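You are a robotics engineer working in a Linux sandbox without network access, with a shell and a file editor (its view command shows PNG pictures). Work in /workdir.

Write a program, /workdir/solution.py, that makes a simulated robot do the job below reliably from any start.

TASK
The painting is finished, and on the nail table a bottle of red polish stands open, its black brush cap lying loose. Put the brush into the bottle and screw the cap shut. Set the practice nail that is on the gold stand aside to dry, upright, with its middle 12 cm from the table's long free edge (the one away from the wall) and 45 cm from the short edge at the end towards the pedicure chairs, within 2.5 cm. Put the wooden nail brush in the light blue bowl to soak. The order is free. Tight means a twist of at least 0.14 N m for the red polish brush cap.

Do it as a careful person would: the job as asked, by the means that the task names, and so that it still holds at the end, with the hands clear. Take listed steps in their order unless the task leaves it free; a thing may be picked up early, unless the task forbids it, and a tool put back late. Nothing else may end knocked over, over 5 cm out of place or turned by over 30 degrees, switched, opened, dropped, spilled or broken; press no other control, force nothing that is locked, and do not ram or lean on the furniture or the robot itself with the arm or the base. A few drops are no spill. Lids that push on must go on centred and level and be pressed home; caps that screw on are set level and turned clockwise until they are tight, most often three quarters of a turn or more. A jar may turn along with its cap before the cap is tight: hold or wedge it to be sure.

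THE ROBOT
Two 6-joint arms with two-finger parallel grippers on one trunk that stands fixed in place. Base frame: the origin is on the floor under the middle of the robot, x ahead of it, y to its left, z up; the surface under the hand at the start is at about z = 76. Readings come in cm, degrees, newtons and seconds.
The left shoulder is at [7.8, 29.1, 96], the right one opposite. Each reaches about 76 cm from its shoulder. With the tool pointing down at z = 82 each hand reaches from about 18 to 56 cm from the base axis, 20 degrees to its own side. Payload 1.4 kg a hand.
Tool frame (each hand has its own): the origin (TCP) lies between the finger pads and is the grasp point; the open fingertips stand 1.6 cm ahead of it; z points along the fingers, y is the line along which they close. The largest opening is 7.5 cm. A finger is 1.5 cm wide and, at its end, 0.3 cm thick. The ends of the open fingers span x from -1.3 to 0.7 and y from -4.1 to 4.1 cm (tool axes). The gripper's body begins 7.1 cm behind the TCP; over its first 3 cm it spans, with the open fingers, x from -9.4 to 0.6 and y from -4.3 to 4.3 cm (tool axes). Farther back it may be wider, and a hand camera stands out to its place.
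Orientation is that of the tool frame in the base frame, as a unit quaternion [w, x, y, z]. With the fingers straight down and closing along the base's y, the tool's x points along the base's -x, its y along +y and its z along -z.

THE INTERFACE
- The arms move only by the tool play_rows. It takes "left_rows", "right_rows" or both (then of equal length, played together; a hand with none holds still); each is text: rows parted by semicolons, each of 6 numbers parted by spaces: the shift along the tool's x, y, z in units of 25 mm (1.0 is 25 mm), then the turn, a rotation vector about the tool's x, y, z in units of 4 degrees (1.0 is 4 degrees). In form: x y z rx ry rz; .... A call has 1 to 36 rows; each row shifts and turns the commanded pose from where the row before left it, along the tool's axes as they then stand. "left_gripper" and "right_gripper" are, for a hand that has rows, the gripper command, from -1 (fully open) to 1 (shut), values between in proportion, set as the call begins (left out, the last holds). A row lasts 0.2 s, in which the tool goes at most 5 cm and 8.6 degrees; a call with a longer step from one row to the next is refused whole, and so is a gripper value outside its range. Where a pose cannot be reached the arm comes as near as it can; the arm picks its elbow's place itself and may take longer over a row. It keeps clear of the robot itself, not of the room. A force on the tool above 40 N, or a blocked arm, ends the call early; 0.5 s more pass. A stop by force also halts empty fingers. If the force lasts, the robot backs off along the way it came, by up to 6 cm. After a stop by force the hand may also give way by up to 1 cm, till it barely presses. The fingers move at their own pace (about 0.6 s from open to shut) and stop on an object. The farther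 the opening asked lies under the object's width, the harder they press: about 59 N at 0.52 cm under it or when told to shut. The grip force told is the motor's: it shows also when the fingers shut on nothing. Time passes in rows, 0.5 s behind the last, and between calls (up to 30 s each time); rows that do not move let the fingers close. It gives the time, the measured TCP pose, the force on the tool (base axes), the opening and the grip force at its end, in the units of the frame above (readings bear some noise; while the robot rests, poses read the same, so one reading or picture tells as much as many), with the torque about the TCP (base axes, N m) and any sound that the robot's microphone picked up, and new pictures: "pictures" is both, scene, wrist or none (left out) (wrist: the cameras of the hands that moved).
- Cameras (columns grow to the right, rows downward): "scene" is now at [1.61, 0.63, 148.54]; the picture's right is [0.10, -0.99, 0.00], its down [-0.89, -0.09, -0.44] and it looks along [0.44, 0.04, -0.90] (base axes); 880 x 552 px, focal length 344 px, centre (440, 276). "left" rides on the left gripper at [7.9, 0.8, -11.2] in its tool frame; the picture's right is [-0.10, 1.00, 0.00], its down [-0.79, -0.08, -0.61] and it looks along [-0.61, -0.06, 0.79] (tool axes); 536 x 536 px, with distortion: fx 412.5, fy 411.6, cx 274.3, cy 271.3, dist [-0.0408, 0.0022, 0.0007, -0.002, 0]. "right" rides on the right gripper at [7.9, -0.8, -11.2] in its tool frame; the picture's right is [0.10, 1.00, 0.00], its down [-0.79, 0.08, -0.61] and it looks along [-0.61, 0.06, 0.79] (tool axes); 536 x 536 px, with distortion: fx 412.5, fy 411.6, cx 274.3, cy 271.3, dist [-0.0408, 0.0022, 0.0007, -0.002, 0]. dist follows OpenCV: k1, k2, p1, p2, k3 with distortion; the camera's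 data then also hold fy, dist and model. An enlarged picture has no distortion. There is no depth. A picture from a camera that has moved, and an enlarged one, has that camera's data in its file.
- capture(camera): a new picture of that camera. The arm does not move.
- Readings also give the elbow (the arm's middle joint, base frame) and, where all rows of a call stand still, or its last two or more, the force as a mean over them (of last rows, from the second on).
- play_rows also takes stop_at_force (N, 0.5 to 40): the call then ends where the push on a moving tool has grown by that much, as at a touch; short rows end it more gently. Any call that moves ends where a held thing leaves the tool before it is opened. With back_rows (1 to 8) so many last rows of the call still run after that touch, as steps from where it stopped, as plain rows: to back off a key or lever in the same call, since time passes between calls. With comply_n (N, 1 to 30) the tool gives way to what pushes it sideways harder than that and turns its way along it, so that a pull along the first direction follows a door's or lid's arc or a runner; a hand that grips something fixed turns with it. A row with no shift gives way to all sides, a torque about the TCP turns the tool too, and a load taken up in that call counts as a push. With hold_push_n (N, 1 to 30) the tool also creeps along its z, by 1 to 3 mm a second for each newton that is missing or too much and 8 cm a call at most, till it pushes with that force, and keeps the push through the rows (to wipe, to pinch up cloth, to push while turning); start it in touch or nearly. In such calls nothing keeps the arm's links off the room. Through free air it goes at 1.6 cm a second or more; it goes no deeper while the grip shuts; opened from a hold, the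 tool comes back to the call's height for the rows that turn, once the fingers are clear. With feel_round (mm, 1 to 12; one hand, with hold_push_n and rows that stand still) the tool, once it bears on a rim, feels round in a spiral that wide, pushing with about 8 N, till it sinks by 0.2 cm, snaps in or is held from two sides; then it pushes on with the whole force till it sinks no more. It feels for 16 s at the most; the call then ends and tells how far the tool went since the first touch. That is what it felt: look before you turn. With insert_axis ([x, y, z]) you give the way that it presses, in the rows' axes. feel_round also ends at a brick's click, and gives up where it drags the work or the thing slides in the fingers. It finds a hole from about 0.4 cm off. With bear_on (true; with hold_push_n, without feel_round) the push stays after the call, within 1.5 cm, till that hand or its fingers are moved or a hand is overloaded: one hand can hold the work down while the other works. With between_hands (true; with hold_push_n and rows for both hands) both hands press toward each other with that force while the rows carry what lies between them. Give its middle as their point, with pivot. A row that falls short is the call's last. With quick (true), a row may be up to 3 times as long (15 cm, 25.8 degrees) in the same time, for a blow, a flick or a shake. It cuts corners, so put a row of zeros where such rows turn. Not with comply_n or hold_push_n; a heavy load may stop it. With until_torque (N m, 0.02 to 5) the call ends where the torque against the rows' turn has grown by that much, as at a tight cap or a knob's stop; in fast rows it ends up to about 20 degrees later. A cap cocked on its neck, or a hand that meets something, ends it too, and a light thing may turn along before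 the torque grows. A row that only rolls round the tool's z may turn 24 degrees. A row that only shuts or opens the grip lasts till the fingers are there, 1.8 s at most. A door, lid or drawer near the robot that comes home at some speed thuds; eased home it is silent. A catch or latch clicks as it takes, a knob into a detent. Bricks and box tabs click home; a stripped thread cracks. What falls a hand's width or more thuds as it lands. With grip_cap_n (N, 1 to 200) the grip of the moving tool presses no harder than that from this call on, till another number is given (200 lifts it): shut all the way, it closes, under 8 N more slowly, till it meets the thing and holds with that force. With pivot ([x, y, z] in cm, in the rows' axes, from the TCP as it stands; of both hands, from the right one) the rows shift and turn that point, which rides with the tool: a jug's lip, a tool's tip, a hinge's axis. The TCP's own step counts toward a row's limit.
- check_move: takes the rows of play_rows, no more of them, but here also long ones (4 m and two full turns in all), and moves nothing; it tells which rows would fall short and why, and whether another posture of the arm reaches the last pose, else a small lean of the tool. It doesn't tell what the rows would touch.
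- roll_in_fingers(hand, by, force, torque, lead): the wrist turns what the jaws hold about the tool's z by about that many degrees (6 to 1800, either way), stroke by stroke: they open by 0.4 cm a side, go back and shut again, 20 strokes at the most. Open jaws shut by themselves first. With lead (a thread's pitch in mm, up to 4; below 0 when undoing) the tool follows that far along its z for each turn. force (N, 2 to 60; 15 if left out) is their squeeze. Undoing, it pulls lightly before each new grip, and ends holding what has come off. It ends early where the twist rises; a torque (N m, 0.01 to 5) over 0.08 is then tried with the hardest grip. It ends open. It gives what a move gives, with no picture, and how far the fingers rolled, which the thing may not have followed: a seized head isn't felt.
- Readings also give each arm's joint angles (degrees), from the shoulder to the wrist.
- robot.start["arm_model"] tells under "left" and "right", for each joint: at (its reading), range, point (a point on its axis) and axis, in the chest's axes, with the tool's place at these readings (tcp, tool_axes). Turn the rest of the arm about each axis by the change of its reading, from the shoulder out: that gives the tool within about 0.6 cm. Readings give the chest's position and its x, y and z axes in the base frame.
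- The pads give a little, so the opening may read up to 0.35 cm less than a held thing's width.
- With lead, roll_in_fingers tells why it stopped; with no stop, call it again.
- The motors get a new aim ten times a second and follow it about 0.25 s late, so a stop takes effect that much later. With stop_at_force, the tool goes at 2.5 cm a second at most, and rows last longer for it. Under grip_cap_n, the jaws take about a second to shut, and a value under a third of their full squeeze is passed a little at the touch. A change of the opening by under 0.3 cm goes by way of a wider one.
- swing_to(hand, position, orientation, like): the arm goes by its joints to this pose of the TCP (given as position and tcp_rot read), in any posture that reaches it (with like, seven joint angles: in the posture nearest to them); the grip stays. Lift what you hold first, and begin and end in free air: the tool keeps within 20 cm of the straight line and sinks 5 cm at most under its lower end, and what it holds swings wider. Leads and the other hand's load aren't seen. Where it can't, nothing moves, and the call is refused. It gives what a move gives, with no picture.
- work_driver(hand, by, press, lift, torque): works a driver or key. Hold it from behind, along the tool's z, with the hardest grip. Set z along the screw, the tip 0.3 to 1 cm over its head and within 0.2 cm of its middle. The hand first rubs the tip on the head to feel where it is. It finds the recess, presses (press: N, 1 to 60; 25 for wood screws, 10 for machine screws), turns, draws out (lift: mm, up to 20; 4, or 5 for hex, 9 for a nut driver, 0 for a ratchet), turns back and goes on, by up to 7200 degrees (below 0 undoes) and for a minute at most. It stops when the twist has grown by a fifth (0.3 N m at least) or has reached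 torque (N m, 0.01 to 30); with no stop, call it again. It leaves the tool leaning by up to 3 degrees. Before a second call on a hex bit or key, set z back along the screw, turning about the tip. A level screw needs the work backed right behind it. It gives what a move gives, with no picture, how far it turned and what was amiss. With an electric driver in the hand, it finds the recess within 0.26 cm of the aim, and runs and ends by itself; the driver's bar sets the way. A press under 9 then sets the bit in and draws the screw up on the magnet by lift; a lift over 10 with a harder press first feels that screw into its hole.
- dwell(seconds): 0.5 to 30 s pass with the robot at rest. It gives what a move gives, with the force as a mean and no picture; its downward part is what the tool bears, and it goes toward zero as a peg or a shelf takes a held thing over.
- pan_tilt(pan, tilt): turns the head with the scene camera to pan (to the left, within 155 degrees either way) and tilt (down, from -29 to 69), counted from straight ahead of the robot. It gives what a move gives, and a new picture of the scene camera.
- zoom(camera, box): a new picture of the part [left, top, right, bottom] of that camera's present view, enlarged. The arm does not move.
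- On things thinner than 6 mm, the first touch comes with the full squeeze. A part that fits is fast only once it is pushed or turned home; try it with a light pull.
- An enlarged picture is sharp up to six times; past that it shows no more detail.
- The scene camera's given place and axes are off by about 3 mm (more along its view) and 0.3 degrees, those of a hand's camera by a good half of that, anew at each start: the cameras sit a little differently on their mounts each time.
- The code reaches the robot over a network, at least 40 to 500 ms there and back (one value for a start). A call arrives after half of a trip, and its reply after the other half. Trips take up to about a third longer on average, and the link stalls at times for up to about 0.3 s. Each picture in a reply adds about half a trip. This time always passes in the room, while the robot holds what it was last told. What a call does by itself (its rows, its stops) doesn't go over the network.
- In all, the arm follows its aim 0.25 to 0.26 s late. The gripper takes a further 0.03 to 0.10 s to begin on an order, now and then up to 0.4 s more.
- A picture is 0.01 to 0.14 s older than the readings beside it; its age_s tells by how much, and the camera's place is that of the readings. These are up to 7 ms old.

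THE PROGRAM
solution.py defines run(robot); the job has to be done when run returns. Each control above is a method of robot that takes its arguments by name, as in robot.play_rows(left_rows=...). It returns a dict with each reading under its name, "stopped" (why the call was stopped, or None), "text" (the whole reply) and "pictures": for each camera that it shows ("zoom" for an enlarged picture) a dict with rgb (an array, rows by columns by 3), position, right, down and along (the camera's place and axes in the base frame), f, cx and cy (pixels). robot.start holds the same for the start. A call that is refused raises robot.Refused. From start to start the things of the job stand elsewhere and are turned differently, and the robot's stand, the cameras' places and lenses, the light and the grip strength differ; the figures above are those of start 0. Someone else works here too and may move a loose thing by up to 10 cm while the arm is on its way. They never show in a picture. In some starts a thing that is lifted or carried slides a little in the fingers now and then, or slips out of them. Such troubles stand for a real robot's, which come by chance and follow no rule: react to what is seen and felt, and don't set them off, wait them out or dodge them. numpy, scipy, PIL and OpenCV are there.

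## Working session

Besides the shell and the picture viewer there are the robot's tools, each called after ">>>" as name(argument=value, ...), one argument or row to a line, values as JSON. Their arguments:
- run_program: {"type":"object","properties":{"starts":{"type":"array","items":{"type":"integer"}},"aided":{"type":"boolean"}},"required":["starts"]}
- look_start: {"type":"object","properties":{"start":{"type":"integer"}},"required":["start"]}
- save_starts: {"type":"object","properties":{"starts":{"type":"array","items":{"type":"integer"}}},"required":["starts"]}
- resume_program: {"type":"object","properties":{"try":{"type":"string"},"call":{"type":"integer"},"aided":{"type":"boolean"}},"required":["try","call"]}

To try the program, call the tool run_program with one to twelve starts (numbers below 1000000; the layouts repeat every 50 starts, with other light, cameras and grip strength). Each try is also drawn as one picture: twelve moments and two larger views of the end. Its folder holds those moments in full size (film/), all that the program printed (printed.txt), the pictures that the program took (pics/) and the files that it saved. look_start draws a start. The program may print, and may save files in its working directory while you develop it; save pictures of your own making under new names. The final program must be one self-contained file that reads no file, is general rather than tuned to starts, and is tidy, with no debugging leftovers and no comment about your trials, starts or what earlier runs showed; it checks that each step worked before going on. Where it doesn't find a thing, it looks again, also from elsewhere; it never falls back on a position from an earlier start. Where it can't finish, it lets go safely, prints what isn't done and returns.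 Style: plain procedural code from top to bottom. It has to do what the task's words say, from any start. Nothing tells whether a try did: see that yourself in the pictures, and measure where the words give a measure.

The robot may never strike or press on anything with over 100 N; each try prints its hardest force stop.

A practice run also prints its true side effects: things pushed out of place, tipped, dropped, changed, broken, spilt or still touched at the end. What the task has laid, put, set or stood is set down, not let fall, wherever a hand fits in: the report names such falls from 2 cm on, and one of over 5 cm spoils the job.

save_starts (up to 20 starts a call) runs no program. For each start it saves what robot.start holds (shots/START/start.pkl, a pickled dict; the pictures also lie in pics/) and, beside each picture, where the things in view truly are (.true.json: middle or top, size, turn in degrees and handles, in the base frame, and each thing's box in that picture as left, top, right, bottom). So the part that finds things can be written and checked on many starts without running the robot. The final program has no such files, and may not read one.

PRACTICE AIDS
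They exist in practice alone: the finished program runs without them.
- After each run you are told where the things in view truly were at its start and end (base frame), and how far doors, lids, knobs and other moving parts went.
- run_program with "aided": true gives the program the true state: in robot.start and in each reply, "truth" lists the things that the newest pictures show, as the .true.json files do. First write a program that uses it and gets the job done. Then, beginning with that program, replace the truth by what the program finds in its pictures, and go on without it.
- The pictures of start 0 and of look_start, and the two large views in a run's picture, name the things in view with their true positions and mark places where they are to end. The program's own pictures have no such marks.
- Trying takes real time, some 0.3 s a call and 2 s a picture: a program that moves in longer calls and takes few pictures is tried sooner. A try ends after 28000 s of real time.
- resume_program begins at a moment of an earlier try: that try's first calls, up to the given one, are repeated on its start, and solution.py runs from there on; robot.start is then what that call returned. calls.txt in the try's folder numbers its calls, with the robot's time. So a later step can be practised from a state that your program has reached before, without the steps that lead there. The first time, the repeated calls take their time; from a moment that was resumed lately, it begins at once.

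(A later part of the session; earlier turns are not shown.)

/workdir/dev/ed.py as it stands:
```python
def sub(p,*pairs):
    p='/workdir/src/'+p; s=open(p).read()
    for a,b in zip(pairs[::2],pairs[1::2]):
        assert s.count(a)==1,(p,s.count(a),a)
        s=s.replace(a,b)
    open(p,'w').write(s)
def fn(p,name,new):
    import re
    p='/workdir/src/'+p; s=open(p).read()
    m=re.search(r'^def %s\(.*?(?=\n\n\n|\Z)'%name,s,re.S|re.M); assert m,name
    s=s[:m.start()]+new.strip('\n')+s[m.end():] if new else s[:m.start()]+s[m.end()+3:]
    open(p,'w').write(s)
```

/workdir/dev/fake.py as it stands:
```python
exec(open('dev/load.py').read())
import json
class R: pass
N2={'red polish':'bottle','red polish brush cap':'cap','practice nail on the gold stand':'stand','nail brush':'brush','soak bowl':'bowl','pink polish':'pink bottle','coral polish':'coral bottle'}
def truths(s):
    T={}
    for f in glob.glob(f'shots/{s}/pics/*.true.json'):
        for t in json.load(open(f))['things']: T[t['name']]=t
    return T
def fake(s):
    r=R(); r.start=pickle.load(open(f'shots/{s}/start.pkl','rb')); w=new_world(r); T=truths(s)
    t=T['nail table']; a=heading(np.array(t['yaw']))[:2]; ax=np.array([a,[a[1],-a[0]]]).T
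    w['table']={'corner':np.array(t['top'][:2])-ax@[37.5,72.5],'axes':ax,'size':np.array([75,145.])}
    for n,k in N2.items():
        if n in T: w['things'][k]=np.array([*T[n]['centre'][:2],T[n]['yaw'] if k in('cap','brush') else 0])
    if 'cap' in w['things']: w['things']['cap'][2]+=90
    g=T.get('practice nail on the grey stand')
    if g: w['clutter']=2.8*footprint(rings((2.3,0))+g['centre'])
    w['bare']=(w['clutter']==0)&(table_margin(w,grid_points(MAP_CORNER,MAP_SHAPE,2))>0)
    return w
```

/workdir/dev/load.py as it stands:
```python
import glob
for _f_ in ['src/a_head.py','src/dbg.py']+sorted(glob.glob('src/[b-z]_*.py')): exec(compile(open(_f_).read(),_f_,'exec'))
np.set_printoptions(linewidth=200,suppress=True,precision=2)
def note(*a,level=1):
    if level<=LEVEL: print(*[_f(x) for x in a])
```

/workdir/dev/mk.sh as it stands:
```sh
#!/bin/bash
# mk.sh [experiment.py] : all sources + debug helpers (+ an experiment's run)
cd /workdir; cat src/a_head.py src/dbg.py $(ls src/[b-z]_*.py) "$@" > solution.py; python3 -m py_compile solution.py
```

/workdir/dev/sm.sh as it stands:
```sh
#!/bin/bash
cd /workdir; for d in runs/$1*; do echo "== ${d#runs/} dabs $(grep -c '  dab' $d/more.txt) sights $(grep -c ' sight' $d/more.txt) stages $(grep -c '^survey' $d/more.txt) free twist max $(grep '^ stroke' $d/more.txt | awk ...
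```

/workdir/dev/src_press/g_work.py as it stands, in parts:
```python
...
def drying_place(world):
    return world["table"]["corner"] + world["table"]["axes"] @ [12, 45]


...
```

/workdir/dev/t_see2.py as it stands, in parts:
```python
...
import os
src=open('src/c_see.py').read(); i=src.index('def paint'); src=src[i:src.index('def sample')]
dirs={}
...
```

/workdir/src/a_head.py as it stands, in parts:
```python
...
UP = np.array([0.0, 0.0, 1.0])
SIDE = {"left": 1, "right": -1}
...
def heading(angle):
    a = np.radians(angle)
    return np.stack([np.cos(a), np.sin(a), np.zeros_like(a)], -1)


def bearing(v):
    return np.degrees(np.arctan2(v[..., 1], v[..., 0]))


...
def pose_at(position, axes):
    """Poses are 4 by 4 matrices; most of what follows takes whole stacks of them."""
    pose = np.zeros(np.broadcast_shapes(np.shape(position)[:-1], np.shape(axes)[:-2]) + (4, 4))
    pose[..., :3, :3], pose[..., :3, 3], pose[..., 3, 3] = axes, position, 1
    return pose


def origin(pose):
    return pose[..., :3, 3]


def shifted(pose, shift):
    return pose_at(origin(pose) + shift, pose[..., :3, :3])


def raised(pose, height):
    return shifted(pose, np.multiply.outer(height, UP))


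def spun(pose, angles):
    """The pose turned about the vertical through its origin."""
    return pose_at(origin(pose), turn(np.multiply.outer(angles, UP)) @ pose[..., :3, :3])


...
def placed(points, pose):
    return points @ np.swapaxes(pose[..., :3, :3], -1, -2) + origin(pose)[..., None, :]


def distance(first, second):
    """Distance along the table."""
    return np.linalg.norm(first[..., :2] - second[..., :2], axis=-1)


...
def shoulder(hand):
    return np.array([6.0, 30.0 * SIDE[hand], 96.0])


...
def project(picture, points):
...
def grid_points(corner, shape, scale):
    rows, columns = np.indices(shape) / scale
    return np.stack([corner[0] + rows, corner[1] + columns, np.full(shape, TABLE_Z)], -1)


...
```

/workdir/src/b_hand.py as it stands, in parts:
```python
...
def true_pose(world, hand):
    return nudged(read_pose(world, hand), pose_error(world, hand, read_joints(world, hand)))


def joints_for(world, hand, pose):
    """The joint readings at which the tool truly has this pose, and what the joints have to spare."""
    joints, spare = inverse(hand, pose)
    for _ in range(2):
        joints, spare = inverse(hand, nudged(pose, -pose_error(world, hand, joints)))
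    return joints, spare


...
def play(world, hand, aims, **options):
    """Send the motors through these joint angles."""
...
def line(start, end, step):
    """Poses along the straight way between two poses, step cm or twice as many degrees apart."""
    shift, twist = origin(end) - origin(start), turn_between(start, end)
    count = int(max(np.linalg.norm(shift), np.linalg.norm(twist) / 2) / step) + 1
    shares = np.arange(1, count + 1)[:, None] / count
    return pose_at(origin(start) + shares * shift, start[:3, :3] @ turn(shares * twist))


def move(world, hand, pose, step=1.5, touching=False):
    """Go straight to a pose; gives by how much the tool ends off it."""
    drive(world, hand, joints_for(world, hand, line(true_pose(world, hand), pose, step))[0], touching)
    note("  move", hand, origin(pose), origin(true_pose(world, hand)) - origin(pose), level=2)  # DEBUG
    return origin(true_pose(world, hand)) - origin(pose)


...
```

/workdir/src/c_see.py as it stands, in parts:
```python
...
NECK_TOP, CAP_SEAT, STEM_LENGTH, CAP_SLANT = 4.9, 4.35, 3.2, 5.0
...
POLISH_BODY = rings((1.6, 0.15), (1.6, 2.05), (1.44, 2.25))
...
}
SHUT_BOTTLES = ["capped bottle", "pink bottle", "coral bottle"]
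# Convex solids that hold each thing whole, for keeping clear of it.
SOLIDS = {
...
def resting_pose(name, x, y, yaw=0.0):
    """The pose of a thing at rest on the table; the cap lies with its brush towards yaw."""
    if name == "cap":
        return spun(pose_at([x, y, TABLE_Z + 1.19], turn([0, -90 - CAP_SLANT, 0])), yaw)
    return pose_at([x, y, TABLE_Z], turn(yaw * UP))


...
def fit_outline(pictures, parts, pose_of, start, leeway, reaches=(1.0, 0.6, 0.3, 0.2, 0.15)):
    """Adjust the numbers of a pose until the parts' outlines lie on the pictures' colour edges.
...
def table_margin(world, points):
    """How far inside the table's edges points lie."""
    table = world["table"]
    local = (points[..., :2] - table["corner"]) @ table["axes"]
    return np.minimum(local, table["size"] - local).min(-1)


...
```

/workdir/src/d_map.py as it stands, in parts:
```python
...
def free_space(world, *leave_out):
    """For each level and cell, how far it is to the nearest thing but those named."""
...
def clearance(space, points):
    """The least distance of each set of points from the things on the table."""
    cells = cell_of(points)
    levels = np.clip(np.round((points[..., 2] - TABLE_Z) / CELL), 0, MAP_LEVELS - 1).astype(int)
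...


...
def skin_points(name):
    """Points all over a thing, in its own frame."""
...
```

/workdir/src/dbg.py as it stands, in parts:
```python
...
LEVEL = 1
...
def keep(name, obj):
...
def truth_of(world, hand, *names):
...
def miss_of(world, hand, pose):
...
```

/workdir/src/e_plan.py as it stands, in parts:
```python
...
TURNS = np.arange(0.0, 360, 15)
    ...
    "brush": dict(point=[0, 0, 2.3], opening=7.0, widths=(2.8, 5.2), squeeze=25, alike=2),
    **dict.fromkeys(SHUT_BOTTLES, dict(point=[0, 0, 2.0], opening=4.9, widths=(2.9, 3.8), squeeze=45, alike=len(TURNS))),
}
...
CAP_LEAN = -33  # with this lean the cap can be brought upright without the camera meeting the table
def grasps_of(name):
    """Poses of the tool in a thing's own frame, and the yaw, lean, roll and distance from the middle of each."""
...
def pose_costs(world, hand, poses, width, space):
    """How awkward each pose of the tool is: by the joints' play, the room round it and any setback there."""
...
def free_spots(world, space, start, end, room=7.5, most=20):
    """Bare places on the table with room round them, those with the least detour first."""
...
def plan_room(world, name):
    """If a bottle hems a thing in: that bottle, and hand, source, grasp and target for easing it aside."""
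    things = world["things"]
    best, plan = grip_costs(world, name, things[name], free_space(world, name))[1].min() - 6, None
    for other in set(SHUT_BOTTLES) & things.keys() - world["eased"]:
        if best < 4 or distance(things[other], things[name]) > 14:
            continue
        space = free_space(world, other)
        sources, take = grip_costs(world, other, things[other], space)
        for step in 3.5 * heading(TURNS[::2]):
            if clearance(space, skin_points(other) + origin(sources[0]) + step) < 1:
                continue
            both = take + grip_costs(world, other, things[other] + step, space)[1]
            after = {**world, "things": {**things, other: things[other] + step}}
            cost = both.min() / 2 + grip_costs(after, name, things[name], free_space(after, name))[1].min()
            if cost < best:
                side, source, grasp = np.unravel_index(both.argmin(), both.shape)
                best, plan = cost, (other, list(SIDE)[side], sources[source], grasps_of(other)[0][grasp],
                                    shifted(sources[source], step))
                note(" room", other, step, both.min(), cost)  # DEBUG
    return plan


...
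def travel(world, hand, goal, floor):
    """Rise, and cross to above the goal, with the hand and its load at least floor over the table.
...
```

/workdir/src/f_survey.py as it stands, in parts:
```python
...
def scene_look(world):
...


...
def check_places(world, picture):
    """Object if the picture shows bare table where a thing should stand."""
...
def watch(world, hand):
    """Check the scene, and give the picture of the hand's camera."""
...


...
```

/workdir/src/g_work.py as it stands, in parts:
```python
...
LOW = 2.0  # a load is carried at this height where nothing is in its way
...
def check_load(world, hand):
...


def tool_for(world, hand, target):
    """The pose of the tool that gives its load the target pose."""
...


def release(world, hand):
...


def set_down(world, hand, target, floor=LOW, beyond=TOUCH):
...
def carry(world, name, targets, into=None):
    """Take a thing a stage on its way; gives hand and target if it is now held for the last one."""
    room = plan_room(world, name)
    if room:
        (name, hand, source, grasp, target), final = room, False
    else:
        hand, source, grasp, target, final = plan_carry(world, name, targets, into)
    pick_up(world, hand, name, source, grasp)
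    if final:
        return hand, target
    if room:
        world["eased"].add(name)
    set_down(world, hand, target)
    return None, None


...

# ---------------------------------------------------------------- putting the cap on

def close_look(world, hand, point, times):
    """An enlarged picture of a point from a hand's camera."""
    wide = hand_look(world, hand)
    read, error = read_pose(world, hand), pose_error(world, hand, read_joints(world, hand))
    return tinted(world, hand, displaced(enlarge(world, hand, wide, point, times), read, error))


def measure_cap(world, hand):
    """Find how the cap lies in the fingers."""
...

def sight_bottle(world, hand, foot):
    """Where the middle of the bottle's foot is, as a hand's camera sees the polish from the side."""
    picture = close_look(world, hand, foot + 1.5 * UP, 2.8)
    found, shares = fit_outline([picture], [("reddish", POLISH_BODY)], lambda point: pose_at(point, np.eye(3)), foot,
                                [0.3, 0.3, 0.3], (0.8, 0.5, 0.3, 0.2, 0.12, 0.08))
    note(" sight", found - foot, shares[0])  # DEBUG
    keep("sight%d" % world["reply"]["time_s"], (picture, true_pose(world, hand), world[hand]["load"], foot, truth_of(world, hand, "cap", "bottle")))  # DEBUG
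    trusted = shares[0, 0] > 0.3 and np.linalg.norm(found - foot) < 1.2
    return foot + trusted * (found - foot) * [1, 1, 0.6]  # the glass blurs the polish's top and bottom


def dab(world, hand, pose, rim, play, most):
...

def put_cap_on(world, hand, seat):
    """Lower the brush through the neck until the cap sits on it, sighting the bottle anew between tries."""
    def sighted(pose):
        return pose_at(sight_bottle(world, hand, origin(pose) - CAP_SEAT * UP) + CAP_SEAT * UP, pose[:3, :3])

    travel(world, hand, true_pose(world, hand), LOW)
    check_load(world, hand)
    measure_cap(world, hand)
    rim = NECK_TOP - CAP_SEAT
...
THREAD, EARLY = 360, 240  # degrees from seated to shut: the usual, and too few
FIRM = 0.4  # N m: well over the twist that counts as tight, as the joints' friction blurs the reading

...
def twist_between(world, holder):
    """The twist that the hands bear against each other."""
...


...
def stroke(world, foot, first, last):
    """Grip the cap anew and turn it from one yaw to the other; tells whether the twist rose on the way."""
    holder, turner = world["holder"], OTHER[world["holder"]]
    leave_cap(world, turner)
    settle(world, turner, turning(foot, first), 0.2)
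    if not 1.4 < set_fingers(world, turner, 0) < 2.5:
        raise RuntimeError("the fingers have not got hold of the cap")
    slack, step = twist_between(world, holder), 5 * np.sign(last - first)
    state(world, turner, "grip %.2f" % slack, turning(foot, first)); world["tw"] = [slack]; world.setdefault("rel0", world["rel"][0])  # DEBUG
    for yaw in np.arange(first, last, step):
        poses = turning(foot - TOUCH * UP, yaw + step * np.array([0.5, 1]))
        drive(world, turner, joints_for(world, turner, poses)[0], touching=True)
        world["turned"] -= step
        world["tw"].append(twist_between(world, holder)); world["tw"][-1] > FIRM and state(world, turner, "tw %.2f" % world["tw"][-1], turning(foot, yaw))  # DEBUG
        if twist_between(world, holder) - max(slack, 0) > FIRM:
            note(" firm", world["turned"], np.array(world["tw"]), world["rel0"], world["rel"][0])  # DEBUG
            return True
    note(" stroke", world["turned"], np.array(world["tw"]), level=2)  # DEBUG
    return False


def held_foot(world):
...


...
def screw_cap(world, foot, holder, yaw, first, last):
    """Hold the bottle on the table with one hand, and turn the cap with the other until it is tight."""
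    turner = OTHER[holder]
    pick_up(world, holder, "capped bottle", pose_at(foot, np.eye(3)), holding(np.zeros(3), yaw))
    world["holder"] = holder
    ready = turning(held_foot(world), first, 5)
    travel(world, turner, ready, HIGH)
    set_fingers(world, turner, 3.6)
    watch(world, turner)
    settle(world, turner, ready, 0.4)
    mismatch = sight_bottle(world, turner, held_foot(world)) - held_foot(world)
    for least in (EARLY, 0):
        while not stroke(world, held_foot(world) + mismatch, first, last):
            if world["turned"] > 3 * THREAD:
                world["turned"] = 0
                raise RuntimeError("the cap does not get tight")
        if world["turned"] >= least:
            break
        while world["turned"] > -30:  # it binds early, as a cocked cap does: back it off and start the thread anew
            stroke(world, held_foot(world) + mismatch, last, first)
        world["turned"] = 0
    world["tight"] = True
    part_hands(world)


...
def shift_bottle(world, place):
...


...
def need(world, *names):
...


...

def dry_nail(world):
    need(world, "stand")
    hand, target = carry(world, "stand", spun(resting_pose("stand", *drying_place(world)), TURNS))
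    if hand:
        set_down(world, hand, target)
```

```bash
cd /workdir; cat > /tmp/t8.py <<'E'
exec(open('dev/load.py').read())
import sys
from PIL import Image
o=[]
for f in sys.argv[1:]:
    p,tool,load,foot,tr=pickle.load(open(f,'rb')); im=p['rgb'].copy()
    cv2.polylines(im,[cv2.convexHull(project(p,POLISH_BODY+foot).astype(np.int32))],True,(0,255,0),1); o.append(cv2.resize(im,(300,300),interpolation=cv2.INTER_AREA)); print(f,origin(tool)-foot)
o+=[0*o[0]]*(-len(o)%4)
Image.fromarray(np.vstack([np.hstack(o[i:i+4]) for i in range(0,len(o),4)])).save('/tmp/a.png')
E
s(){ ls -v runs/$1/sight*.pkl | sed -n $2p; }; python3 /tmp/t8.py $(s 034_start33 1) $(s 035_start10 1) $(s 035_start24 1) $(s 035_start24 3) $(s 034_start9 2) $(s 034_start20 3) $(s 035_start1 4) $(s 035_start0 3)
```

```text
runs/034_start33/sight132.pkl [-4.7  -3.38 15.63]
runs/035_start10/sight144.pkl [-5.67 -2.21 15.36]
runs/035_start24/sight126.pkl [-4.63  3.56  8.52]
runs/035_start24/sight153.pkl [0.18 0.4  9.38]
runs/034_start9/sight169.pkl [-0.08 -0.47  7.7 ]
runs/034_start20/sight288.pkl [-4.03  3.53  9.09]
runs/035_start1/sight247.pkl [ 0.87 -5.1   8.9 ]
runs/035_start0/sight198.pkl [-1.76 -4.73  9.21]
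```

View /tmp/a.png

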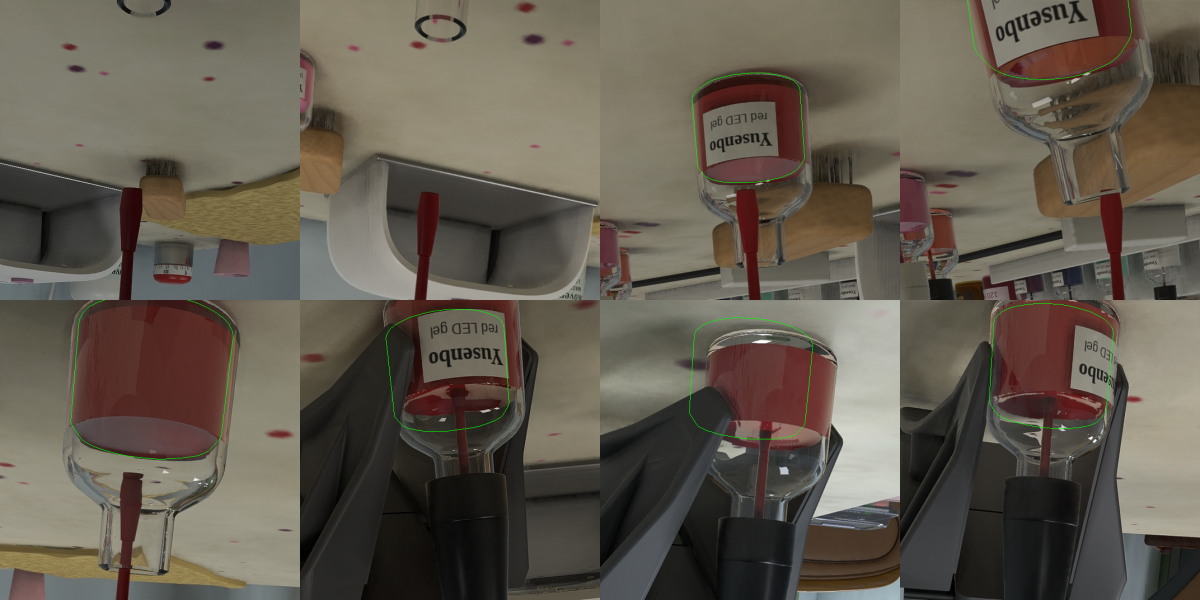

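```bash
cd /workdir; python3 - <<'E'
exec(open('/workdir/dev/ed.py').read())
fn('g_work.py','sight_bottle','''
def sight_bottle(world, hand, foot):
    """Where a hand's camera, looking from the side, sees the middle of the bottle's foot, and whether it does."""
    picture = close_look(world, hand, foot + 1.5 * UP, 2.8)
    found, shares = fit_outline([picture], [("reddish", POLISH_BODY)], lambda point: pose_at(point, np.eye(3)), foot,
                                [0.3, 0.3, 0.3], (0.8, 0.5, 0.3, 0.2, 0.12, 0.08))
    note(" sight", found - foot, shares[0], origin(true_pose(world, hand)) - found)  # DEBUG
    keep("sight%d" % world["reply"]["time_s"], (picture, true_pose(world, hand), world[hand]["load"], foot, truth_of(world, hand, "cap", "bottle")))  # DEBUG
    seen = shares[0, 0] > 0.25 and np.linalg.norm(found - foot) < 1.2
    return foot + seen * (found - foot) * [1, 1, 0.6], seen  # the glass blurs the polish's top and bottom
''')
fn('g_work.py','dab','''
def dab(world, hand, pose, rim, depth, play, most):
    """Dab the cap down here and there round its seat until it sinks by depth past the height of rim.

    Gives the place where it did, or None. The camera tells sideways places better than near and far."""
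    offsets = grid_points([-0.75, -0.75], (61, 61), 40).reshape(-1, 3) * [1, 1, 0]
    sideways = offsets @ pose[:3, 1]
    chance = np.exp(-(offsets ** 2).sum(1) / (2 * (0.12 + play) ** 2) - sideways ** 2 / (2 * 0.15 ** 2))
    bias, felt = np.zeros(3), rim

    def go(offset, height):
        move(world, hand, shifted(pose, offset - bias + height * UP), 0.2, touching=True)
        return origin(true_pose(world, hand)) - origin(pose)

    for count in range(most):
        offset = offsets[ndimage.gaussian_filter(chance.reshape(61, 61), 25 * play).argmax()]
        go(offset, felt + 0.8)
        above = go(offset, felt + 0.3)
        error = above - offset - (felt + 0.3) * UP
        bias[2] += np.clip(error[2], -0.15, 0.15)
        below = go(offset, felt - 0.35)
        if below[2] < felt - 0.1 or count == 0:
            below = go(offset, felt - 0.8)
        if 0.28 < felt - below[2] < depth:
            below = go(offset, felt - depth - 0.6)
        note("  dab", count, offset[:2], above, below, miss_of(world, hand, pose), level=1 if below[2] < felt - 0.28 or count == 0 else 2)  # DEBUG
        if below[2] < felt - depth:
            return below * [1, 1, 0]
        if below[2] > rim + 0.6:
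            break
        felt, bias = (felt + below[2]) / 2, bias + 0.5 * error * [1, 1, 0]
        chance *= 1 - 0.8 * np.exp(-(distance(offsets, above) / play) ** 4)
    return None
''')
fn('g_work.py','put_cap_on','''
def seating(world, hand, foot, axes):
    """The pose of the tool at which its cap, with these axes, sits on the bottle."""
    return tool_for(world, hand, pose_at(foot + CAP_SEAT * UP, axes))


def line_up(world, hand, foot, axes):
    """Bring the cap before the bottle, sight both, and lift the brush over the neck; gives the bottle's foot."""
    pose = seating(world, hand, foot, axes)
    outlooks = shifted(pose, (TIP_RIM - 1) * UP - np.outer([5, 3.5, 2.5], heading(bearing(pose[:3, 2]))))
    free = np.isfinite(pose_costs(world, hand, outlooks, 2.2, free_space(world)))
    outlook = outlooks[free.argmax()] if free.any() else raised(pose, TIP_RIM + 1)
    travel(world, hand, outlook, LOW)
    check_load(world, hand)
    watch(world, hand)
    move(world, hand, outlook)
    measure_cap(world, hand)
    foot = sight_bottle(world, hand, foot)[0]
    travel(world, hand, raised(seating(world, hand, foot, axes), TIP_RIM + 1.2), NECK_TOP + 1.2)
    check_places(world, scene_look(world))
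    return foot


def lower_cap(world, hand, foot, axes, by_sight):
    """Feel the brush into the neck, then the cap onto it; tells whether it sits there."""
    def look():
        found, seen = sight_bottle(world, hand, foot)
        off = distance(origin(seating(world, hand, found, axes)), origin(true_pose(world, hand)))
        return found, off < 0.75 and (seen or not by_sight)

    offset = dab(world, hand, seating(world, hand, foot, axes), TIP_RIM, 0.7, 0.2, 12)
    if offset is None:
        return False
    for most in (5, 10, 30):
        miss = move(world, hand, shifted(seating(world, hand, foot, axes), offset / 2 + 1.6 * UP), 0.25, touching=True)
        foot, in_line = look()
        if miss[2] > 0.9 or not in_line:
            return False
        if dab(world, hand, seating(world, hand, foot, axes), CAP_RIM, 0.28, 0.1, most) is not None:
            return look()[1]
    return False


def put_cap_on(world, hand, seat):
    travel(world, hand, true_pose(world, hand), LOW)
    check_load(world, hand)
    measure_cap(world, hand)
    foot, axes = origin(seat) - CAP_SEAT * UP, seat[:3, :3]
    for by_sight in (True, True, False):
        foot = line_up(world, hand, foot, axes)
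        height = true_pose(world, hand)[2, 3]
        if lower_cap(world, hand, foot, axes, by_sight):
            world.update(seated=True, turned=0, tight=False)
            return release(world, hand)
        pose = true_pose(world, hand)
        move(world, hand, raised(pose, height - pose[2, 3]), 0.5, touching=True)
    raise RuntimeError("the cap does not go down on the bottle")
''')
sub('g_work.py','''putting the cap on

''','''putting the cap on

CAP_RIM = NECK_TOP - CAP_SEAT  # this far over its seat the cap meets the neck's rim
TIP_RIM = CAP_RIM + STEM_LENGTH  # and this far over it the brush's tip does


''','held_foot(world)) - held_foot(world)','held_foot(world))[0] - held_foot(world)','''    if room:
        world["eased"].add(name)''','''    if room and name in SHUT_BOTTLES:
        world["eased"].add(name)''')
sub('e_plan.py','**dict.fromkeys(SHUT_BOTTLES, dict(','**dict.fromkeys(BOTTLES, dict(','for other in set(SHUT_BOTTLES) & things.keys() - world["eased"]:','for other in sorted(things.keys() & BOTTLES - world["eased"] - {name}):')
sub('c_see.py','''SHUT_BOTTLES = ["capped bottle", "pink bottle", "coral bottle"]
''','''SHUT_BOTTLES = {"capped bottle", "pink bottle", "coral bottle"}
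BOTTLES = SHUT_BOTTLES | {"bottle"}
''')
E
cat > /tmp/t9.py <<'E'
exec(open('dev/load.py').read()); LEVEL=1
w=pickle.load(open(sorted(glob.glob('runs/035_start24/world*.pkl'))[2],'rb')); t=w['things']; print(t)
print(plan_room(w,'cap'))
E
python3 /tmp/t9.py | cut -c1-200 | head; dev/mk.sh
```

```text
{'pink bottle': array([65.03,  0.4 , -4.08]), 'coral bottle': array([71.11, -6.62,  0.52]), 'bottle': array([56.92, 18.74,  7.68]), 'cap': array([60.89, 16.13, 49.66]), 'stand': array([60.39, -5.46, -
 room bottle [3.03 1.75 0.] 5.99 6.05
 room bottle [1.75 3.03 0.] 4.40 4.37
 room bottle [0. 3.5 0.] 4.11 3.91
 room bottle [-1.75 3.03 0.] 4.04 3.87
('bottle', 'left', array([[ 0.8 ,  0.61,  0.  , 56.92],
       [-0.61,  0.8 ,  0.  , 18.74],
       [ 0.  ,  0.  ,  1.  , 76.  ],
       [ 0.  ,  0.  ,  0.  ,  1.  ]]), array([[-0.79,  0.  ,  0.62,  0.  ],
       [ 0.  ,  1.  ,  0.  ,  0.  ],
```

>>> run_program(
  starts=[24,4,6,7,8,12,14,15,16,27,31,35],
  aided=true,
)

```text
start 24: the program ran to its end; ended at 580 s after 440 calls; force stops 0; side effects: none; picture: runs/036_start24/film.png
truly, at the start (base frame, cm): red polish middle [58.7, 18.3, 78.4], turned -118.0 degrees; practice nail on the gold stand middle [59.9, -5.8, 77.3], turned -40.0 degrees; nail table top [70.5, -7.5, 76.0], turned 0.0 degrees; nail brush middle [66.7, 12.9, 77.7], turned 109.0 degrees; soak bowl middle [47.4, -23.0, 78.8], turned 46.0 degrees; red polish brush cap middle [50.3, -10.1, 77.1], turned 0.0 degrees; pink polish brush cap middle [65.0, 0.0, 80.2], turned -90.0 degrees
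truly, at the end (base frame, cm): red polish middle [59.0, 18.6, 78.4], turned -105.0 degrees; practice nail on the gold stand middle [45.0, 20.0, 77.3], turned 3.0 degrees; nail table top [70.5, -7.5, 76.0], turned 0.0 degrees; nail brush middle [47.2, -23.1, 79.4], turned 11.0 degrees; soak bowl middle [47.4, -23.0, 78.8], turned 46.0 degrees
truly, parts that move: nail lamp key slides from 0 (shut) to 2 (open) mm: -0 at the start, -0 to -0 on the way, -0 at the end
All three jobs are done.

start 4: the program ran to its end; ended at 551 s after 389 calls; force stops 0; side effects: none; picture: runs/036_start4/film.png
truly, at the start (base frame, cm): red polish middle [47.0, 18.9, 78.4], turned -62.0 degrees; practice nail on the gold stand middle [55.1, -4.6, 77.3], turned 89.0 degrees; nail table top [65.5, -7.5, 76.0], turned 0.0 degrees; nail brush middle [59.3, 26.5, 77.7], turned 113.0 degrees; soak bowl middle [43.1, -23.0, 78.8], turned 28.0 degrees; red polish brush cap middle [45.3, -10.1, 77.1], turned 0.0 degrees; pink polish brush cap middle [60.0, 0.0, 80.2], turned -90.0 degrees; pink polish middle [60.0, 0.0, 78.4], turned -90.0 degrees; coral polish brush cap middle [66.0, -7.0, 80.2], turned -70.0 degrees; practice nail on the grey stand middle [59.7, -23.5, 77.3], turned 0.0 degrees
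truly, at the end (base frame, cm): red polish middle [46.8, 18.8, 78.4], turned -67.0 degrees; practice nail on the gold stand middle [40.0, 19.9, 77.3], turned 99.0 degrees; nail table top [65.5, -7.5, 76.0], turned 0.0 degrees; nail brush middle [43.2, -23.0, 79.4], turned 86.0 degrees; soak bowl middle [43.1, -23.0, 78.8], turned 28.0 degrees
truly, parts that move: nail lamp key slides from 0 (shut) to 2 (open) mm: -0 at the start, -0 to -0 on the way, -0 at the end; massage lotion pump slides from 0 (shut) to 13 (open) mm: -0 at the start, -0 to -0 on the way, -0 at the end
All three jobs are done.

start 6: the program ran to its end; ended at 851 s after 486 calls; force stops 0; side effects: none; picture: runs/036_start6/film.png
truly, at the start (base frame, cm): red polish middle [56.8, 7.6, 78.4], turned -80.0 degrees; practice nail on the gold stand middle [52.8, -2.1, 77.3], turned -52.0 degrees; nail table top [65.5, -7.5, 76.0], turned 0.0 degrees; nail brush middle [65.8, 21.4, 77.7], turned 53.0 degrees; soak bowl middle [46.4, -20.4, 78.8], turned 59.0 degrees; red polish brush cap middle [45.3, -10.1, 77.1], turned 0.0 degrees; pink polish brush cap middle [60.0, 0.0, 80.2], turned -90.0 degrees; practice nail on the grey stand middle [59.7, -23.5, 77.3], turned 0.0 degrees; pink polish middle [60.0, 0.0, 78.4], turned -90.0 degrees; coral polish brush cap middle [66.0, -7.0, 80.2], turned -70.0 degrees; coral polish middle [66.0, -7.0, 78.4], turned -70.0 degrees
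truly, at the end (base frame, cm): red polish middle [56.3, 8.8, 78.4], turned -82.0 degrees; practice nail on the gold stand middle [40.2, 19.3, 77.3], turned -51.0 degrees; nail table top [65.5, -7.5, 76.0], turned 0.0 degrees; nail brush middle [46.5, -20.4, 79.4], turned -179.0 degrees; soak bowl middle [46.4, -20.4, 78.8], turned 59.0 degrees
truly, parts that move: nail lamp key slides from 0 (shut) to 2 (open) mm: -0 at the start, -0 to -0 on the way, -0 at the end
Setback in putting the nail brush in the bowl: the brush is no longer where it was.
All three jobs are done.

start 7: the program ran to its end; ended at 515 s after 368 calls; force stops 0; side effects: none; picture: runs/036_start7/film.png
truly, at the start (base frame, cm): red polish middle [50.7, 9.4, 78.4], turned -10.0 degrees; practice nail on the gold stand middle [52.0, -15.4, 77.3], turned -176.0 degrees; nail table top [65.5, -7.5, 76.0], turned 0.0 degrees; nail brush middle [58.5, 24.3, 77.7], turned 171.0 degrees; soak bowl middle [42.2, -34.6, 78.8], turned -91.0 degrees; red polish brush cap middle [45.3, -10.1, 77.1], turned 0.0 degrees; pink polish brush cap middle [60.0, 0.0, 80.2], turned -90.0 degrees; pink polish middle [60.0, 0.0, 78.4], turned -90.0 degrees; practice nail on the grey stand middle [59.7, -23.5, 77.3], turned 0.0 degrees
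truly, at the end (base frame, cm): red polish middle [50.7, 9.5, 78.4], turned -22.0 degrees; practice nail on the gold stand middle [40.0, 19.6, 77.3], turned -117.0 degrees; nail table top [65.5, -7.5, 76.0], turned 0.0 degrees; nail brush middle [42.2, -34.5, 79.3], turned -2.0 degrees; soak bowl middle [42.2, -34.6, 78.8], turned -91.0 degrees
truly, parts that move: nail lamp key slides from 0 (shut) to 2 (open) mm: -0 at the start, -0 to -0 on the way, -0 at the end; massage lotion pump slides from 0 (shut) to 13 (open) mm: -0 at the start, -0 to -0 on the way, -0 at the end
All three jobs are done.

start 8: the program ran to its end; ended at 588 s after 373 calls; force stops 0; side effects: none; picture: runs/036_start8/film.png
truly, at the start (base frame, cm): red polish middle [52.5, 18.5, 78.4], turned 43.0 degrees; practice nail on the gold stand middle [59.1, -0.2, 77.3], turned -30.0 degrees; nail table top [70.5, -2.5, 76.0], turned 0.0 degrees; nail brush middle [67.0, 13.9, 77.7], turned -11.0 degrees; soak bowl middle [49.6, -22.9, 78.8], turned 27.0 degrees; red polish brush cap middle [50.3, -5.1, 77.1], turned 0.0 degrees
truly, at the end (base frame, cm): red polish middle [52.7, 18.4, 78.4], turned 44.0 degrees; practice nail on the gold stand middle [45.1, 24.4, 77.3], turned -29.0 degrees; nail table top [70.5, -2.5, 76.0], turned 0.0 degrees; nail brush middle [49.8, -22.8, 79.3], turned -179.0 degrees; soak bowl middle [49.6, -22.9, 78.8], turned 27.0 degrees
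truly, parts that move: nail lamp key slides from 0 (shut) to 2 (open) mm: -0 at the start, -0 to -0 on the way, -0 at the end
Setback in putting the nail brush in the bowl: the left arm stopped short (stopped in row 10 (left hand): the held thing left the tool).
All three jobs are done.

start 12: the program ran to its end; ended at 645 s after 372 calls; force stops 0; side effects: none; picture: runs/036_start12/film.png
truly, at the start (base frame, cm): red polish middle [50.6, -4.5, 78.4], turned -13.0 degrees; practice nail on the gold stand middle [64.0, -15.0, 77.3], turned -123.0 degrees; nail table top [70.5, -12.5, 76.0], turned 0.0 degrees; nail brush middle [61.3, 3.0, 77.7], turned -42.0 degrees; soak bowl middle [48.6, -34.2, 78.8], turned 102.0 degrees; red polish brush cap middle [50.3, -15.1, 77.1], turned 0.0 degrees; pink polish brush cap middle [65.0, -5.0, 80.2], turned -90.0 degrees; pink polish middle [65.0, -5.0, 78.4], turned -90.0 degrees; practice nail on the grey stand middle [64.7, -28.5, 77.3], turned 0.0 degrees
truly, at the end (base frame, cm): red polish middle [51.0, -4.2, 78.4], turned -13.0 degrees; practice nail on the gold stand middle [44.8, 15.3, 77.3], turned -112.0 degrees; nail table top [70.5, -12.5, 76.0], turned 0.0 degrees; nail brush middle [48.4, -34.2, 79.4], turned 77.0 degrees; soak bowl middle [48.6, -34.2, 78.8], turned 102.0 degrees
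truly, parts that move: nail lamp key slides from 0 (shut) to 2 (open) mm: -0 at the start, -0 to -0 on the way, -0 at the end
All three jobs are done.

start 14: the program ran to its end; ended at 636 s after 399 calls; force stops 0; side effects: none; picture: runs/036_start14/film.png
truly, at the start (base frame, cm): red polish middle [54.6, 4.6, 78.4], turned 93.0 degrees; practice nail on the gold stand middle [62.9, -16.3, 77.3], turned 0.0 degrees; nail table top [65.5, -7.5, 76.0], turned 0.0 degrees; nail brush middle [65.9, 15.6, 77.7], turned 50.0 degrees; soak bowl middle [45.6, -18.9, 78.8], turned -112.0 degrees; red polish brush cap middle [45.0, -8.5, 77.1], turned 1.0 degrees; pink polish brush cap middle [60.0, 0.0, 80.2], turned -90.0 degrees; pink polish middle [60.0, 0.0, 78.4], turned -90.0 degrees; practice nail on the grey stand middle [59.7, -23.5, 77.3], turned 0.0 degrees; coral polish brush cap middle [66.0, -7.0, 80.2], turned -70.0 degrees
truly, at the end (base frame, cm): red polish middle [54.6, 4.5, 78.4], turned 99.0 degrees; practice nail on the gold stand middle [40.3, 20.3, 77.3], turned -4.0 degrees; nail table top [65.5, -7.5, 76.0], turned 0.0 degrees; nail brush middle [45.7, -19.0, 79.4], turned -180.0 degrees; soak bowl middle [45.6, -18.9, 78.8], turned -112.0 degrees
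truly, parts that move: nail lamp key slides from 0 (shut) to 2 (open) mm: -0 at the start, -0 to -0 on the way, -0 at the end
All three jobs are done.

start 15: the program ran to its end; ended at 544 s after 432 calls; force stops 0; side effects: none; picture: runs/036_start15/film.png
truly, at the start (base frame, cm): red polish middle [33.2, 7.1, 78.4], turned -2.0 degrees; practice nail on the gold stand middle [60.7, -13.1, 77.3], turned -66.0 degrees; nail table top [65.5, -7.5, 76.0], turned 0.0 degrees; nail brush middle [60.4, 8.3, 77.7], turned 36.0 degrees; soak bowl middle [40.0, -22.6, 78.8], turned -153.0 degrees; red polish brush cap middle [45.3, -10.1, 77.1], turned 0.0 degrees; pink polish brush cap middle [60.0, 0.0, 80.2], turned -90.0 degrees; practice nail on the grey stand middle [59.7, -23.5, 77.3], turned 0.0 degrees; pink polish middle [60.0, 0.0, 78.4], turned -90.0 degrees; coral polish brush cap middle [66.0, -7.0, 80.2], turned -70.0 degrees; practice nail on the black stand middle [60.9, -31.0, 77.3], turned 0.0 degrees; coral polish middle [66.0, -7.0, 78.4], turned -70.0 degrees
truly, at the end (base frame, cm): red polish middle [33.4, 6.9, 78.4], turned -7.0 degrees; practice nail on the gold stand middle [40.5, 19.7, 77.3], turned -86.0 degrees; nail table top [65.5, -7.5, 76.0], turned 0.0 degrees; nail brush middle [40.0, -22.8, 79.4], turned 4.0 degrees; soak bowl middle [40.0, -22.6, 78.8], turned -153.0 degrees
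truly, parts that move: nail lamp key slides from 0 (shut) to 2 (open) mm: -0 at the start, -0 to -0 on the way, -0 at the end
Setback in putting the nail brush in the bowl: the brush is no longer where it was.
All three jobs are done.

start 16: the program ran to its end; ended at 760 s after 420 calls; force stops 0; side effects: none; picture: runs/036_start16/film.png
truly, at the start (base frame, cm): red polish middle [54.8, 7.3, 78.4], turned 68.0 degrees; practice nail on the gold stand middle [62.3, -8.1, 77.3], turned 144.0 degrees; nail table top [70.5, -2.5, 76.0], turned 0.0 degrees; nail brush middle [62.2, 33.1, 77.7], turned 4.0 degrees; soak bowl middle [42.3, -17.1, 78.8], turned 42.0 degrees; red polish brush cap middle [50.3, -5.1, 77.1], turned 0.0 degrees; pink polish brush cap middle [65.0, 5.0, 80.2], turned -90.0 degrees; pink polish middle [65.0, 5.0, 78.4], turned -90.0 degrees
truly, at the end (base frame, cm): red polish middle [55.3, 7.4, 78.4], turned 85.0 degrees; practice nail on the gold stand middle [44.9, 24.5, 77.3], turned -146.0 degrees; nail table top [70.5, -2.5, 76.0], turned 0.0 degrees; nail brush middle [47.4, -24.9, 79.3], turned 161.0 degrees; soak bowl middle [47.1, -24.8, 78.8], turned 44.0 degrees
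truly, parts that move: nail lamp key slides from 0 (shut) to 2 (open) mm: -0 at the start, -0 to -0 on the way, -0 at the end; massage lotion pump slides from 0 (shut) to 13 (open) mm: -0 at the start, -0 to -0 on the way, -0 at the end
Setback in screwing the red polish shut: the bowl is no longer where it was.
All three jobs are done.

start 27: the program ran to its end; ended at 645 s after 386 calls; force stops 0; side effects: none; picture: runs/036_start27/film.png
truly, at the start (base frame, cm): red polish middle [54.4, 0.4, 78.4], turned -94.0 degrees; practice nail on the gold stand middle [62.0, -19.1, 77.3], turned -59.0 degrees; nail table top [65.5, -12.5, 76.0], turned 0.0 degrees; nail brush middle [49.3, 17.7, 77.7], turned -178.0 degrees; soak bowl middle [41.2, -25.2, 78.8], turned -37.0 degrees; red polish brush cap middle [45.3, -15.1, 77.1], turned 0.0 degrees; pink polish brush cap middle [60.0, -5.0, 80.2], turned -90.0 degrees; pink polish middle [60.0, -5.0, 78.4], turned -90.0 degrees; coral polish brush cap middle [66.0, -12.0, 80.2], turned -70.0 degrees; practice nail on the grey stand middle [59.7, -28.5, 77.3], turned 0.0 degrees; coral polish middle [66.0, -12.0, 78.4], turned -70.0 degrees
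truly, at the end (base frame, cm): red polish middle [54.7, 0.2, 78.4], turned -94.0 degrees; practice nail on the gold stand middle [40.0, 15.2, 77.3], turned -98.0 degrees; nail table top [65.5, -12.5, 76.0], turned 0.0 degrees; nail brush middle [41.3, -25.2, 79.4], turned -109.0 degrees; soak bowl middle [41.2, -25.2, 78.8], turned -37.0 degrees
truly, parts that move: nail lamp key slides from 0 (shut) to 2 (open) mm: -0 at the start, -0 to -0 on the way, -0 at the end
All three jobs are done.

start 31: the program ran to its end; ended at 509 s after 386 calls; force stops 0; side effects: none; picture: runs/036_start31/film.png
truly, at the start (base frame, cm): red polish middle [44.1, 15.6, 78.4], turned 165.0 degrees; practice nail on the gold stand middle [52.6, 5.2, 77.3], turned -75.0 degrees; nail table top [65.8, 12.7, 76.0], turned 45.0 degrees; nail brush middle [51.3, 21.6, 77.7], turned 87.0 degrees; soak bowl middle [61.4, -17.8, 78.8], turned 72.0 degrees; pink polish brush cap middle [56.6, 14.1, 80.2], turned -45.0 degrees; pink polish middle [56.6, 14.1, 78.4], turned -45.0 degrees; red polish brush cap middle [53.3, -3.4, 77.1], turned 45.0 degrees; nail lamp middle [56.6, 42.4, 80.8], turned 45.0 degrees; yellow hand towel middle [28.7, 54.4, 76.3], its own corners [[28.3, 32.9, 76.3], [48.7, 52.5, 76.3], [29.5, 73.9, 76.3], [9.0, 54.3, 76.3]], 100% lying open; coral polish brush cap middle [65.8, 13.4, 80.2], turned -25.0 degrees; coral polish middle [65.8, 13.4, 78.4], turned -25.0 degrees
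truly, at the end (base frame, cm): red polish middle [44.2, 15.5, 78.4], turned 166.0 degrees; practice nail on the gold stand middle [29.0, 14.3, 77.3], turned -159.0 degrees; nail table top [65.8, 12.7, 76.0], turned 45.0 degrees; nail brush middle [61.4, -17.6, 79.3], turned 20.0 degrees; soak bowl middle [61.4, -17.8, 78.8], turned 72.0 degrees
truly, parts that move: nail lamp key slides from 0 (shut) to 2 (open) mm: -0 at the start, -0 to -0 on the way, -0 at the end; massage lotion pump slides from 0 (shut) to 13 (open) mm: -0 at the start, -0 to -0 on the way, -0 at the end; dial turns from 0 (shut) to 355 (open) degrees: 0 at the start, 0 to 0 on the way, 0 at the end
Setback in putting the nail brush in the bowl: the brush is no longer where it was.
All three jobs are done.

start 35: the program ran to its end; ended at 596 s after 443 calls; force stops 0; side effects: none; picture: runs/036_start35/film.png
truly, at the start (base frame, cm): red polish middle [46.0, 12.9, 78.4], turned -169.0 degrees; practice nail on the gold stand middle [56.4, 3.0, 77.3], turned 49.0 degrees; nail table top [65.8, 12.7, 76.0], turned 45.0 degrees; nail brush middle [54.2, 20.7, 77.7], turned -115.0 degrees; soak bowl middle [62.6, -22.0, 78.8], turned -141.0 degrees; pink polish brush cap middle [56.6, 14.1, 80.2], turned -45.0 degrees; nail lamp key middle [53.7, 39.6, 85.9], slid to -0.0 (shut 0.0, open 0.2); red polish brush cap middle [53.3, -3.4, 77.1], turned 45.0 degrees; pink polish middle [56.6, 14.1, 78.4], turned -45.0 degrees; coral polish brush cap middle [65.8, 13.4, 80.2], turned -25.0 degrees; nail lamp middle [56.6, 42.4, 80.8], turned 45.0 degrees; yellow hand towel middle [28.7, 54.4, 76.3], its own corners [[28.3, 32.9, 76.3], [48.7, 52.5, 76.3],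 [29.5, 73.9, 76.3], [9.1, 54.3, 76.3]], 100% lying open; coral polish middle [65.8, 13.4, 78.4], turned -25.0 degrees
truly, at the end (base frame, cm): red polish middle [45.5, 12.9, 78.4], turned -163.0 degrees; practice nail on the gold stand middle [28.2, 14.4, 77.3], turned -49.0 degrees; nail table top [65.8, 12.7, 76.0], turned 45.0 degrees; nail brush middle [62.9, -21.8, 79.3], turned -172.0 degrees; soak bowl middle [62.6, -22.0, 78.8], turned -141.0 degrees
truly, parts that move: nail lamp key slides from 0 (shut) to 2 (open) mm: -0 at the start, -0 to -0 on the way, -0 at the end; massage lotion pump slides from 0 (shut) to 13 (open) mm: -0 at the start, -0 to -0 on the way, -0 at the end; dial turns from 0 (shut) to 355 (open) degrees: 0 at the start, 0 to 0 on the way, 0 at the end
Setback in putting the nail brush in the bowl: the brush is no longer where it was.
All three jobs are done.
```

```bash
cd /workdir; sed -i 's/|END|/|/' dev/sm.sh; dev/sm.sh 036
```

```text
== 036_start12 dabs 6 sights 4 stages 7 free twist max 0.11
 firm 375.00 [-0.03 0.25 0.26 0.63] 71.00 70.00
== 036_start14 dabs 4 sights 4 stages 9 free twist max 0.12
 firm 375.00 [-0.01 0.28 0.37 0.57] -20.00 -21.00
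== 036_start15 dabs 15 sights 5 stages 8 free twist max 0.1
 firm 375.00 [-0.06 0.25 0.28 0.54] 9.00 8.00
SETBACK 456.20 the brush is no longer where it was
== 036_start16 dabs 6 sights 4 stages 10 free twist max 0.14
SETBACK 92.40 the bowl is no longer where it was
 firm 370.00 [0.03 0.41 0.66] -79.00 -80.00
== 036_start24 dabs 11 sights 4 stages 9 free twist max 0.1
 firm 365.00 [0.04 0.61] 148.00 148.00
== 036_start27 dabs 2 sights 4 stages 9 free twist max 0.11
 firm 370.00 [0.01 0.24 0.5] 126.00 126.00
== 036_start31 dabs 4 sights 4 stages 8 free twist max 0.1
 firm 365.00 [0. 0.54] -88.00 -87.00
SETBACK 422.30 the brush is no longer where it was
== 036_start35 dabs 9 sights 5 stages 10 free twist max 0.11
 firm 370.00 [0.06 0.29 0.55] -126.00 -126.00
SETBACK 460.60 the brush is no longer where it was
== 036_start4 dabs 10 sights 5 stages 7 free twist max 0.1
 firm 370.00 [-0.02 0.24 0.42] 132.00 132.00
== 036_start6 dabs 21 sights 5 stages 10 free twist max 0.1
 firm 370.00 [0.02 0.27 0.47] 80.00 86.00
SETBACK 688.20 the brush is no longer where it was
== 036_start7 dabs 6 sights 4 stages 8 free twist max 0.12
 firm 360.00 [-0.02 0.06 0.07 0.06 0.09 0.08 0.08 0.14 0.17 0.21 0.26 0.26 0.69] 85.00 85.00
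== 036_start8 dabs 2 sights 4 stages 8 free twist max 0.11
 firm 370.00 [-0.08 0.23 0.69] 71.00 71.00
SETBACK 445.10 the left arm stopped short (stopped in row 10 (left hand): the held thing left the tool)
```

```bash
cd /workdir; python3 - <<'E'
exec(open('/workdir/dev/ed.py').read())
sub('g_work.py','FIRM = 0.4 ','FIRM = 0.55 ','''    slack, step = twist_between(world, holder), 5 * np.sign(last - first)
''','''    slack = max(twist_between(world, holder), 0)
    step = np.sign(last - first) * (10 if world["turned"] + first - last < THREAD - 30 else 2.5)
''','- max(slack, 0) > FIRM','- slack > FIRM','yaw + step * np.array([0.5, 1])','yaw + step * np.arange(1, 4) / 3')
fn('g_work.py','dry_nail','''
def dry_nail(world):
    need(world, "stand")
    place, bottle = drying_place(world), world["things"].get("capped bottle")
    if bottle is not None and distance(bottle, place) < 4.5:
        for spot in free_spots(world, free_space(world), bottle, bottle, 6, 1)[0]:
            shift_bottle(world, spot)
        return
    hand, target = carry(world, "stand", spun(resting_pose("stand", *place), TURNS))
    if hand:
        set_down(world, hand, target)
''')
E
cat > /tmp/t10.py <<'E'
exec(open('dev/fake.py').read()); LEVEL=0
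rng=np.random.default_rng(0)
for n in ('bowl','bottle'):
  bad=[];tot=0
  for s in range(40):
    w=fake(s); t=w['things']
    if 'cap' not in t: continue
    space=free_space(w,n)
    for k in range(5):
        p=t[n]+rng.uniform(7,10)*heading(np.array(rng.uniform(0,360)))
        if clearance(space,placed(skin_points(n),resting_pose(n,*p)))<1.5 or table_margin(w,p)<5: continue
        tot+=1; w2={**w,'things':{**t,n:p}}
        try:
            if n=='bowl':
                del w2['things']['cap']; g,kk=grasps_of('brush'); g=g[(kk[:,[0,2,3]]==0).all(1)]
                T=spun(raised(resting_pose("bowl", *p), 1.7), TURNS)
                c=np.array([pose_costs(w2,h,T[:,None]@g,5.4,free_space(w2,'brush')) for h in SIDE]).min()
                if np.isinf(c): raise RuntimeError
            else:
                g,kk=grasps_of('cap'); g=g[(kk==[180,CAP_LEAN,0,0]).all(1)]
                T=spun(raised(resting_pose("bottle", *p), CAP_SEAT), TURNS)
                c=np.array([pose_costs(w2,h,T[:,None]@g,3.8,free_space(w2,'cap','bottle')) for h in SIDE]).min()
                if np.isinf(c): raise RuntimeError
        except RuntimeError: bad.append((s,*p[:2].round(0).tolist(),round(min(distance(p,shoulder(h)) for h in SIDE))))
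  print(n,len(bad),tot,bad)
E
python3 /tmp/t10.py
```

```text
bowl 0 115 []
bottle 0 141 []
```

```bash
cd /workdir; cat > /tmp/e.py <<'E'

_watch=watch; _n={}
def watch(world, hand):
    load=world[hand]["load"]
    if load:
        k=_n[load["name"]]=_n.get(load["name"],0)+1
        if (load["name"],k) in (("cap",2),("brush",3),("stand",1),("capped bottle",1)): raise RuntimeError("injected "+load["name"])
        if (load["name"],k) in (("cap",3),("brush",1),("stand",2),("capped bottle",2)):
            p=true_pose(world,hand)
            if load["name"] in ("brush","stand"): p=raised(p,5.5); move(world,hand,p)
            q=shifted(p,[0,1.5,0]); move(world,hand,shifted(p,[0,-1.5,0]))
            play(world,hand,joints_for(world,hand,line(true_pose(world,hand),q,1.1))[0],**{hand+"_gripper":-0.3})
            world[hand]["load"]=None
            raise RuntimeError("dropped "+load["name"])
    return _watch(world,hand)
_tb=twist_between
def twist_between(world, holder):
    _n["t"]=_n.get("t",0)+1
    if _n["t"]==30: raise RuntimeError("injected twist")
    return _tb(world,holder)
E
dev/mk.sh /tmp/e.py
```

```text
(no output)
```

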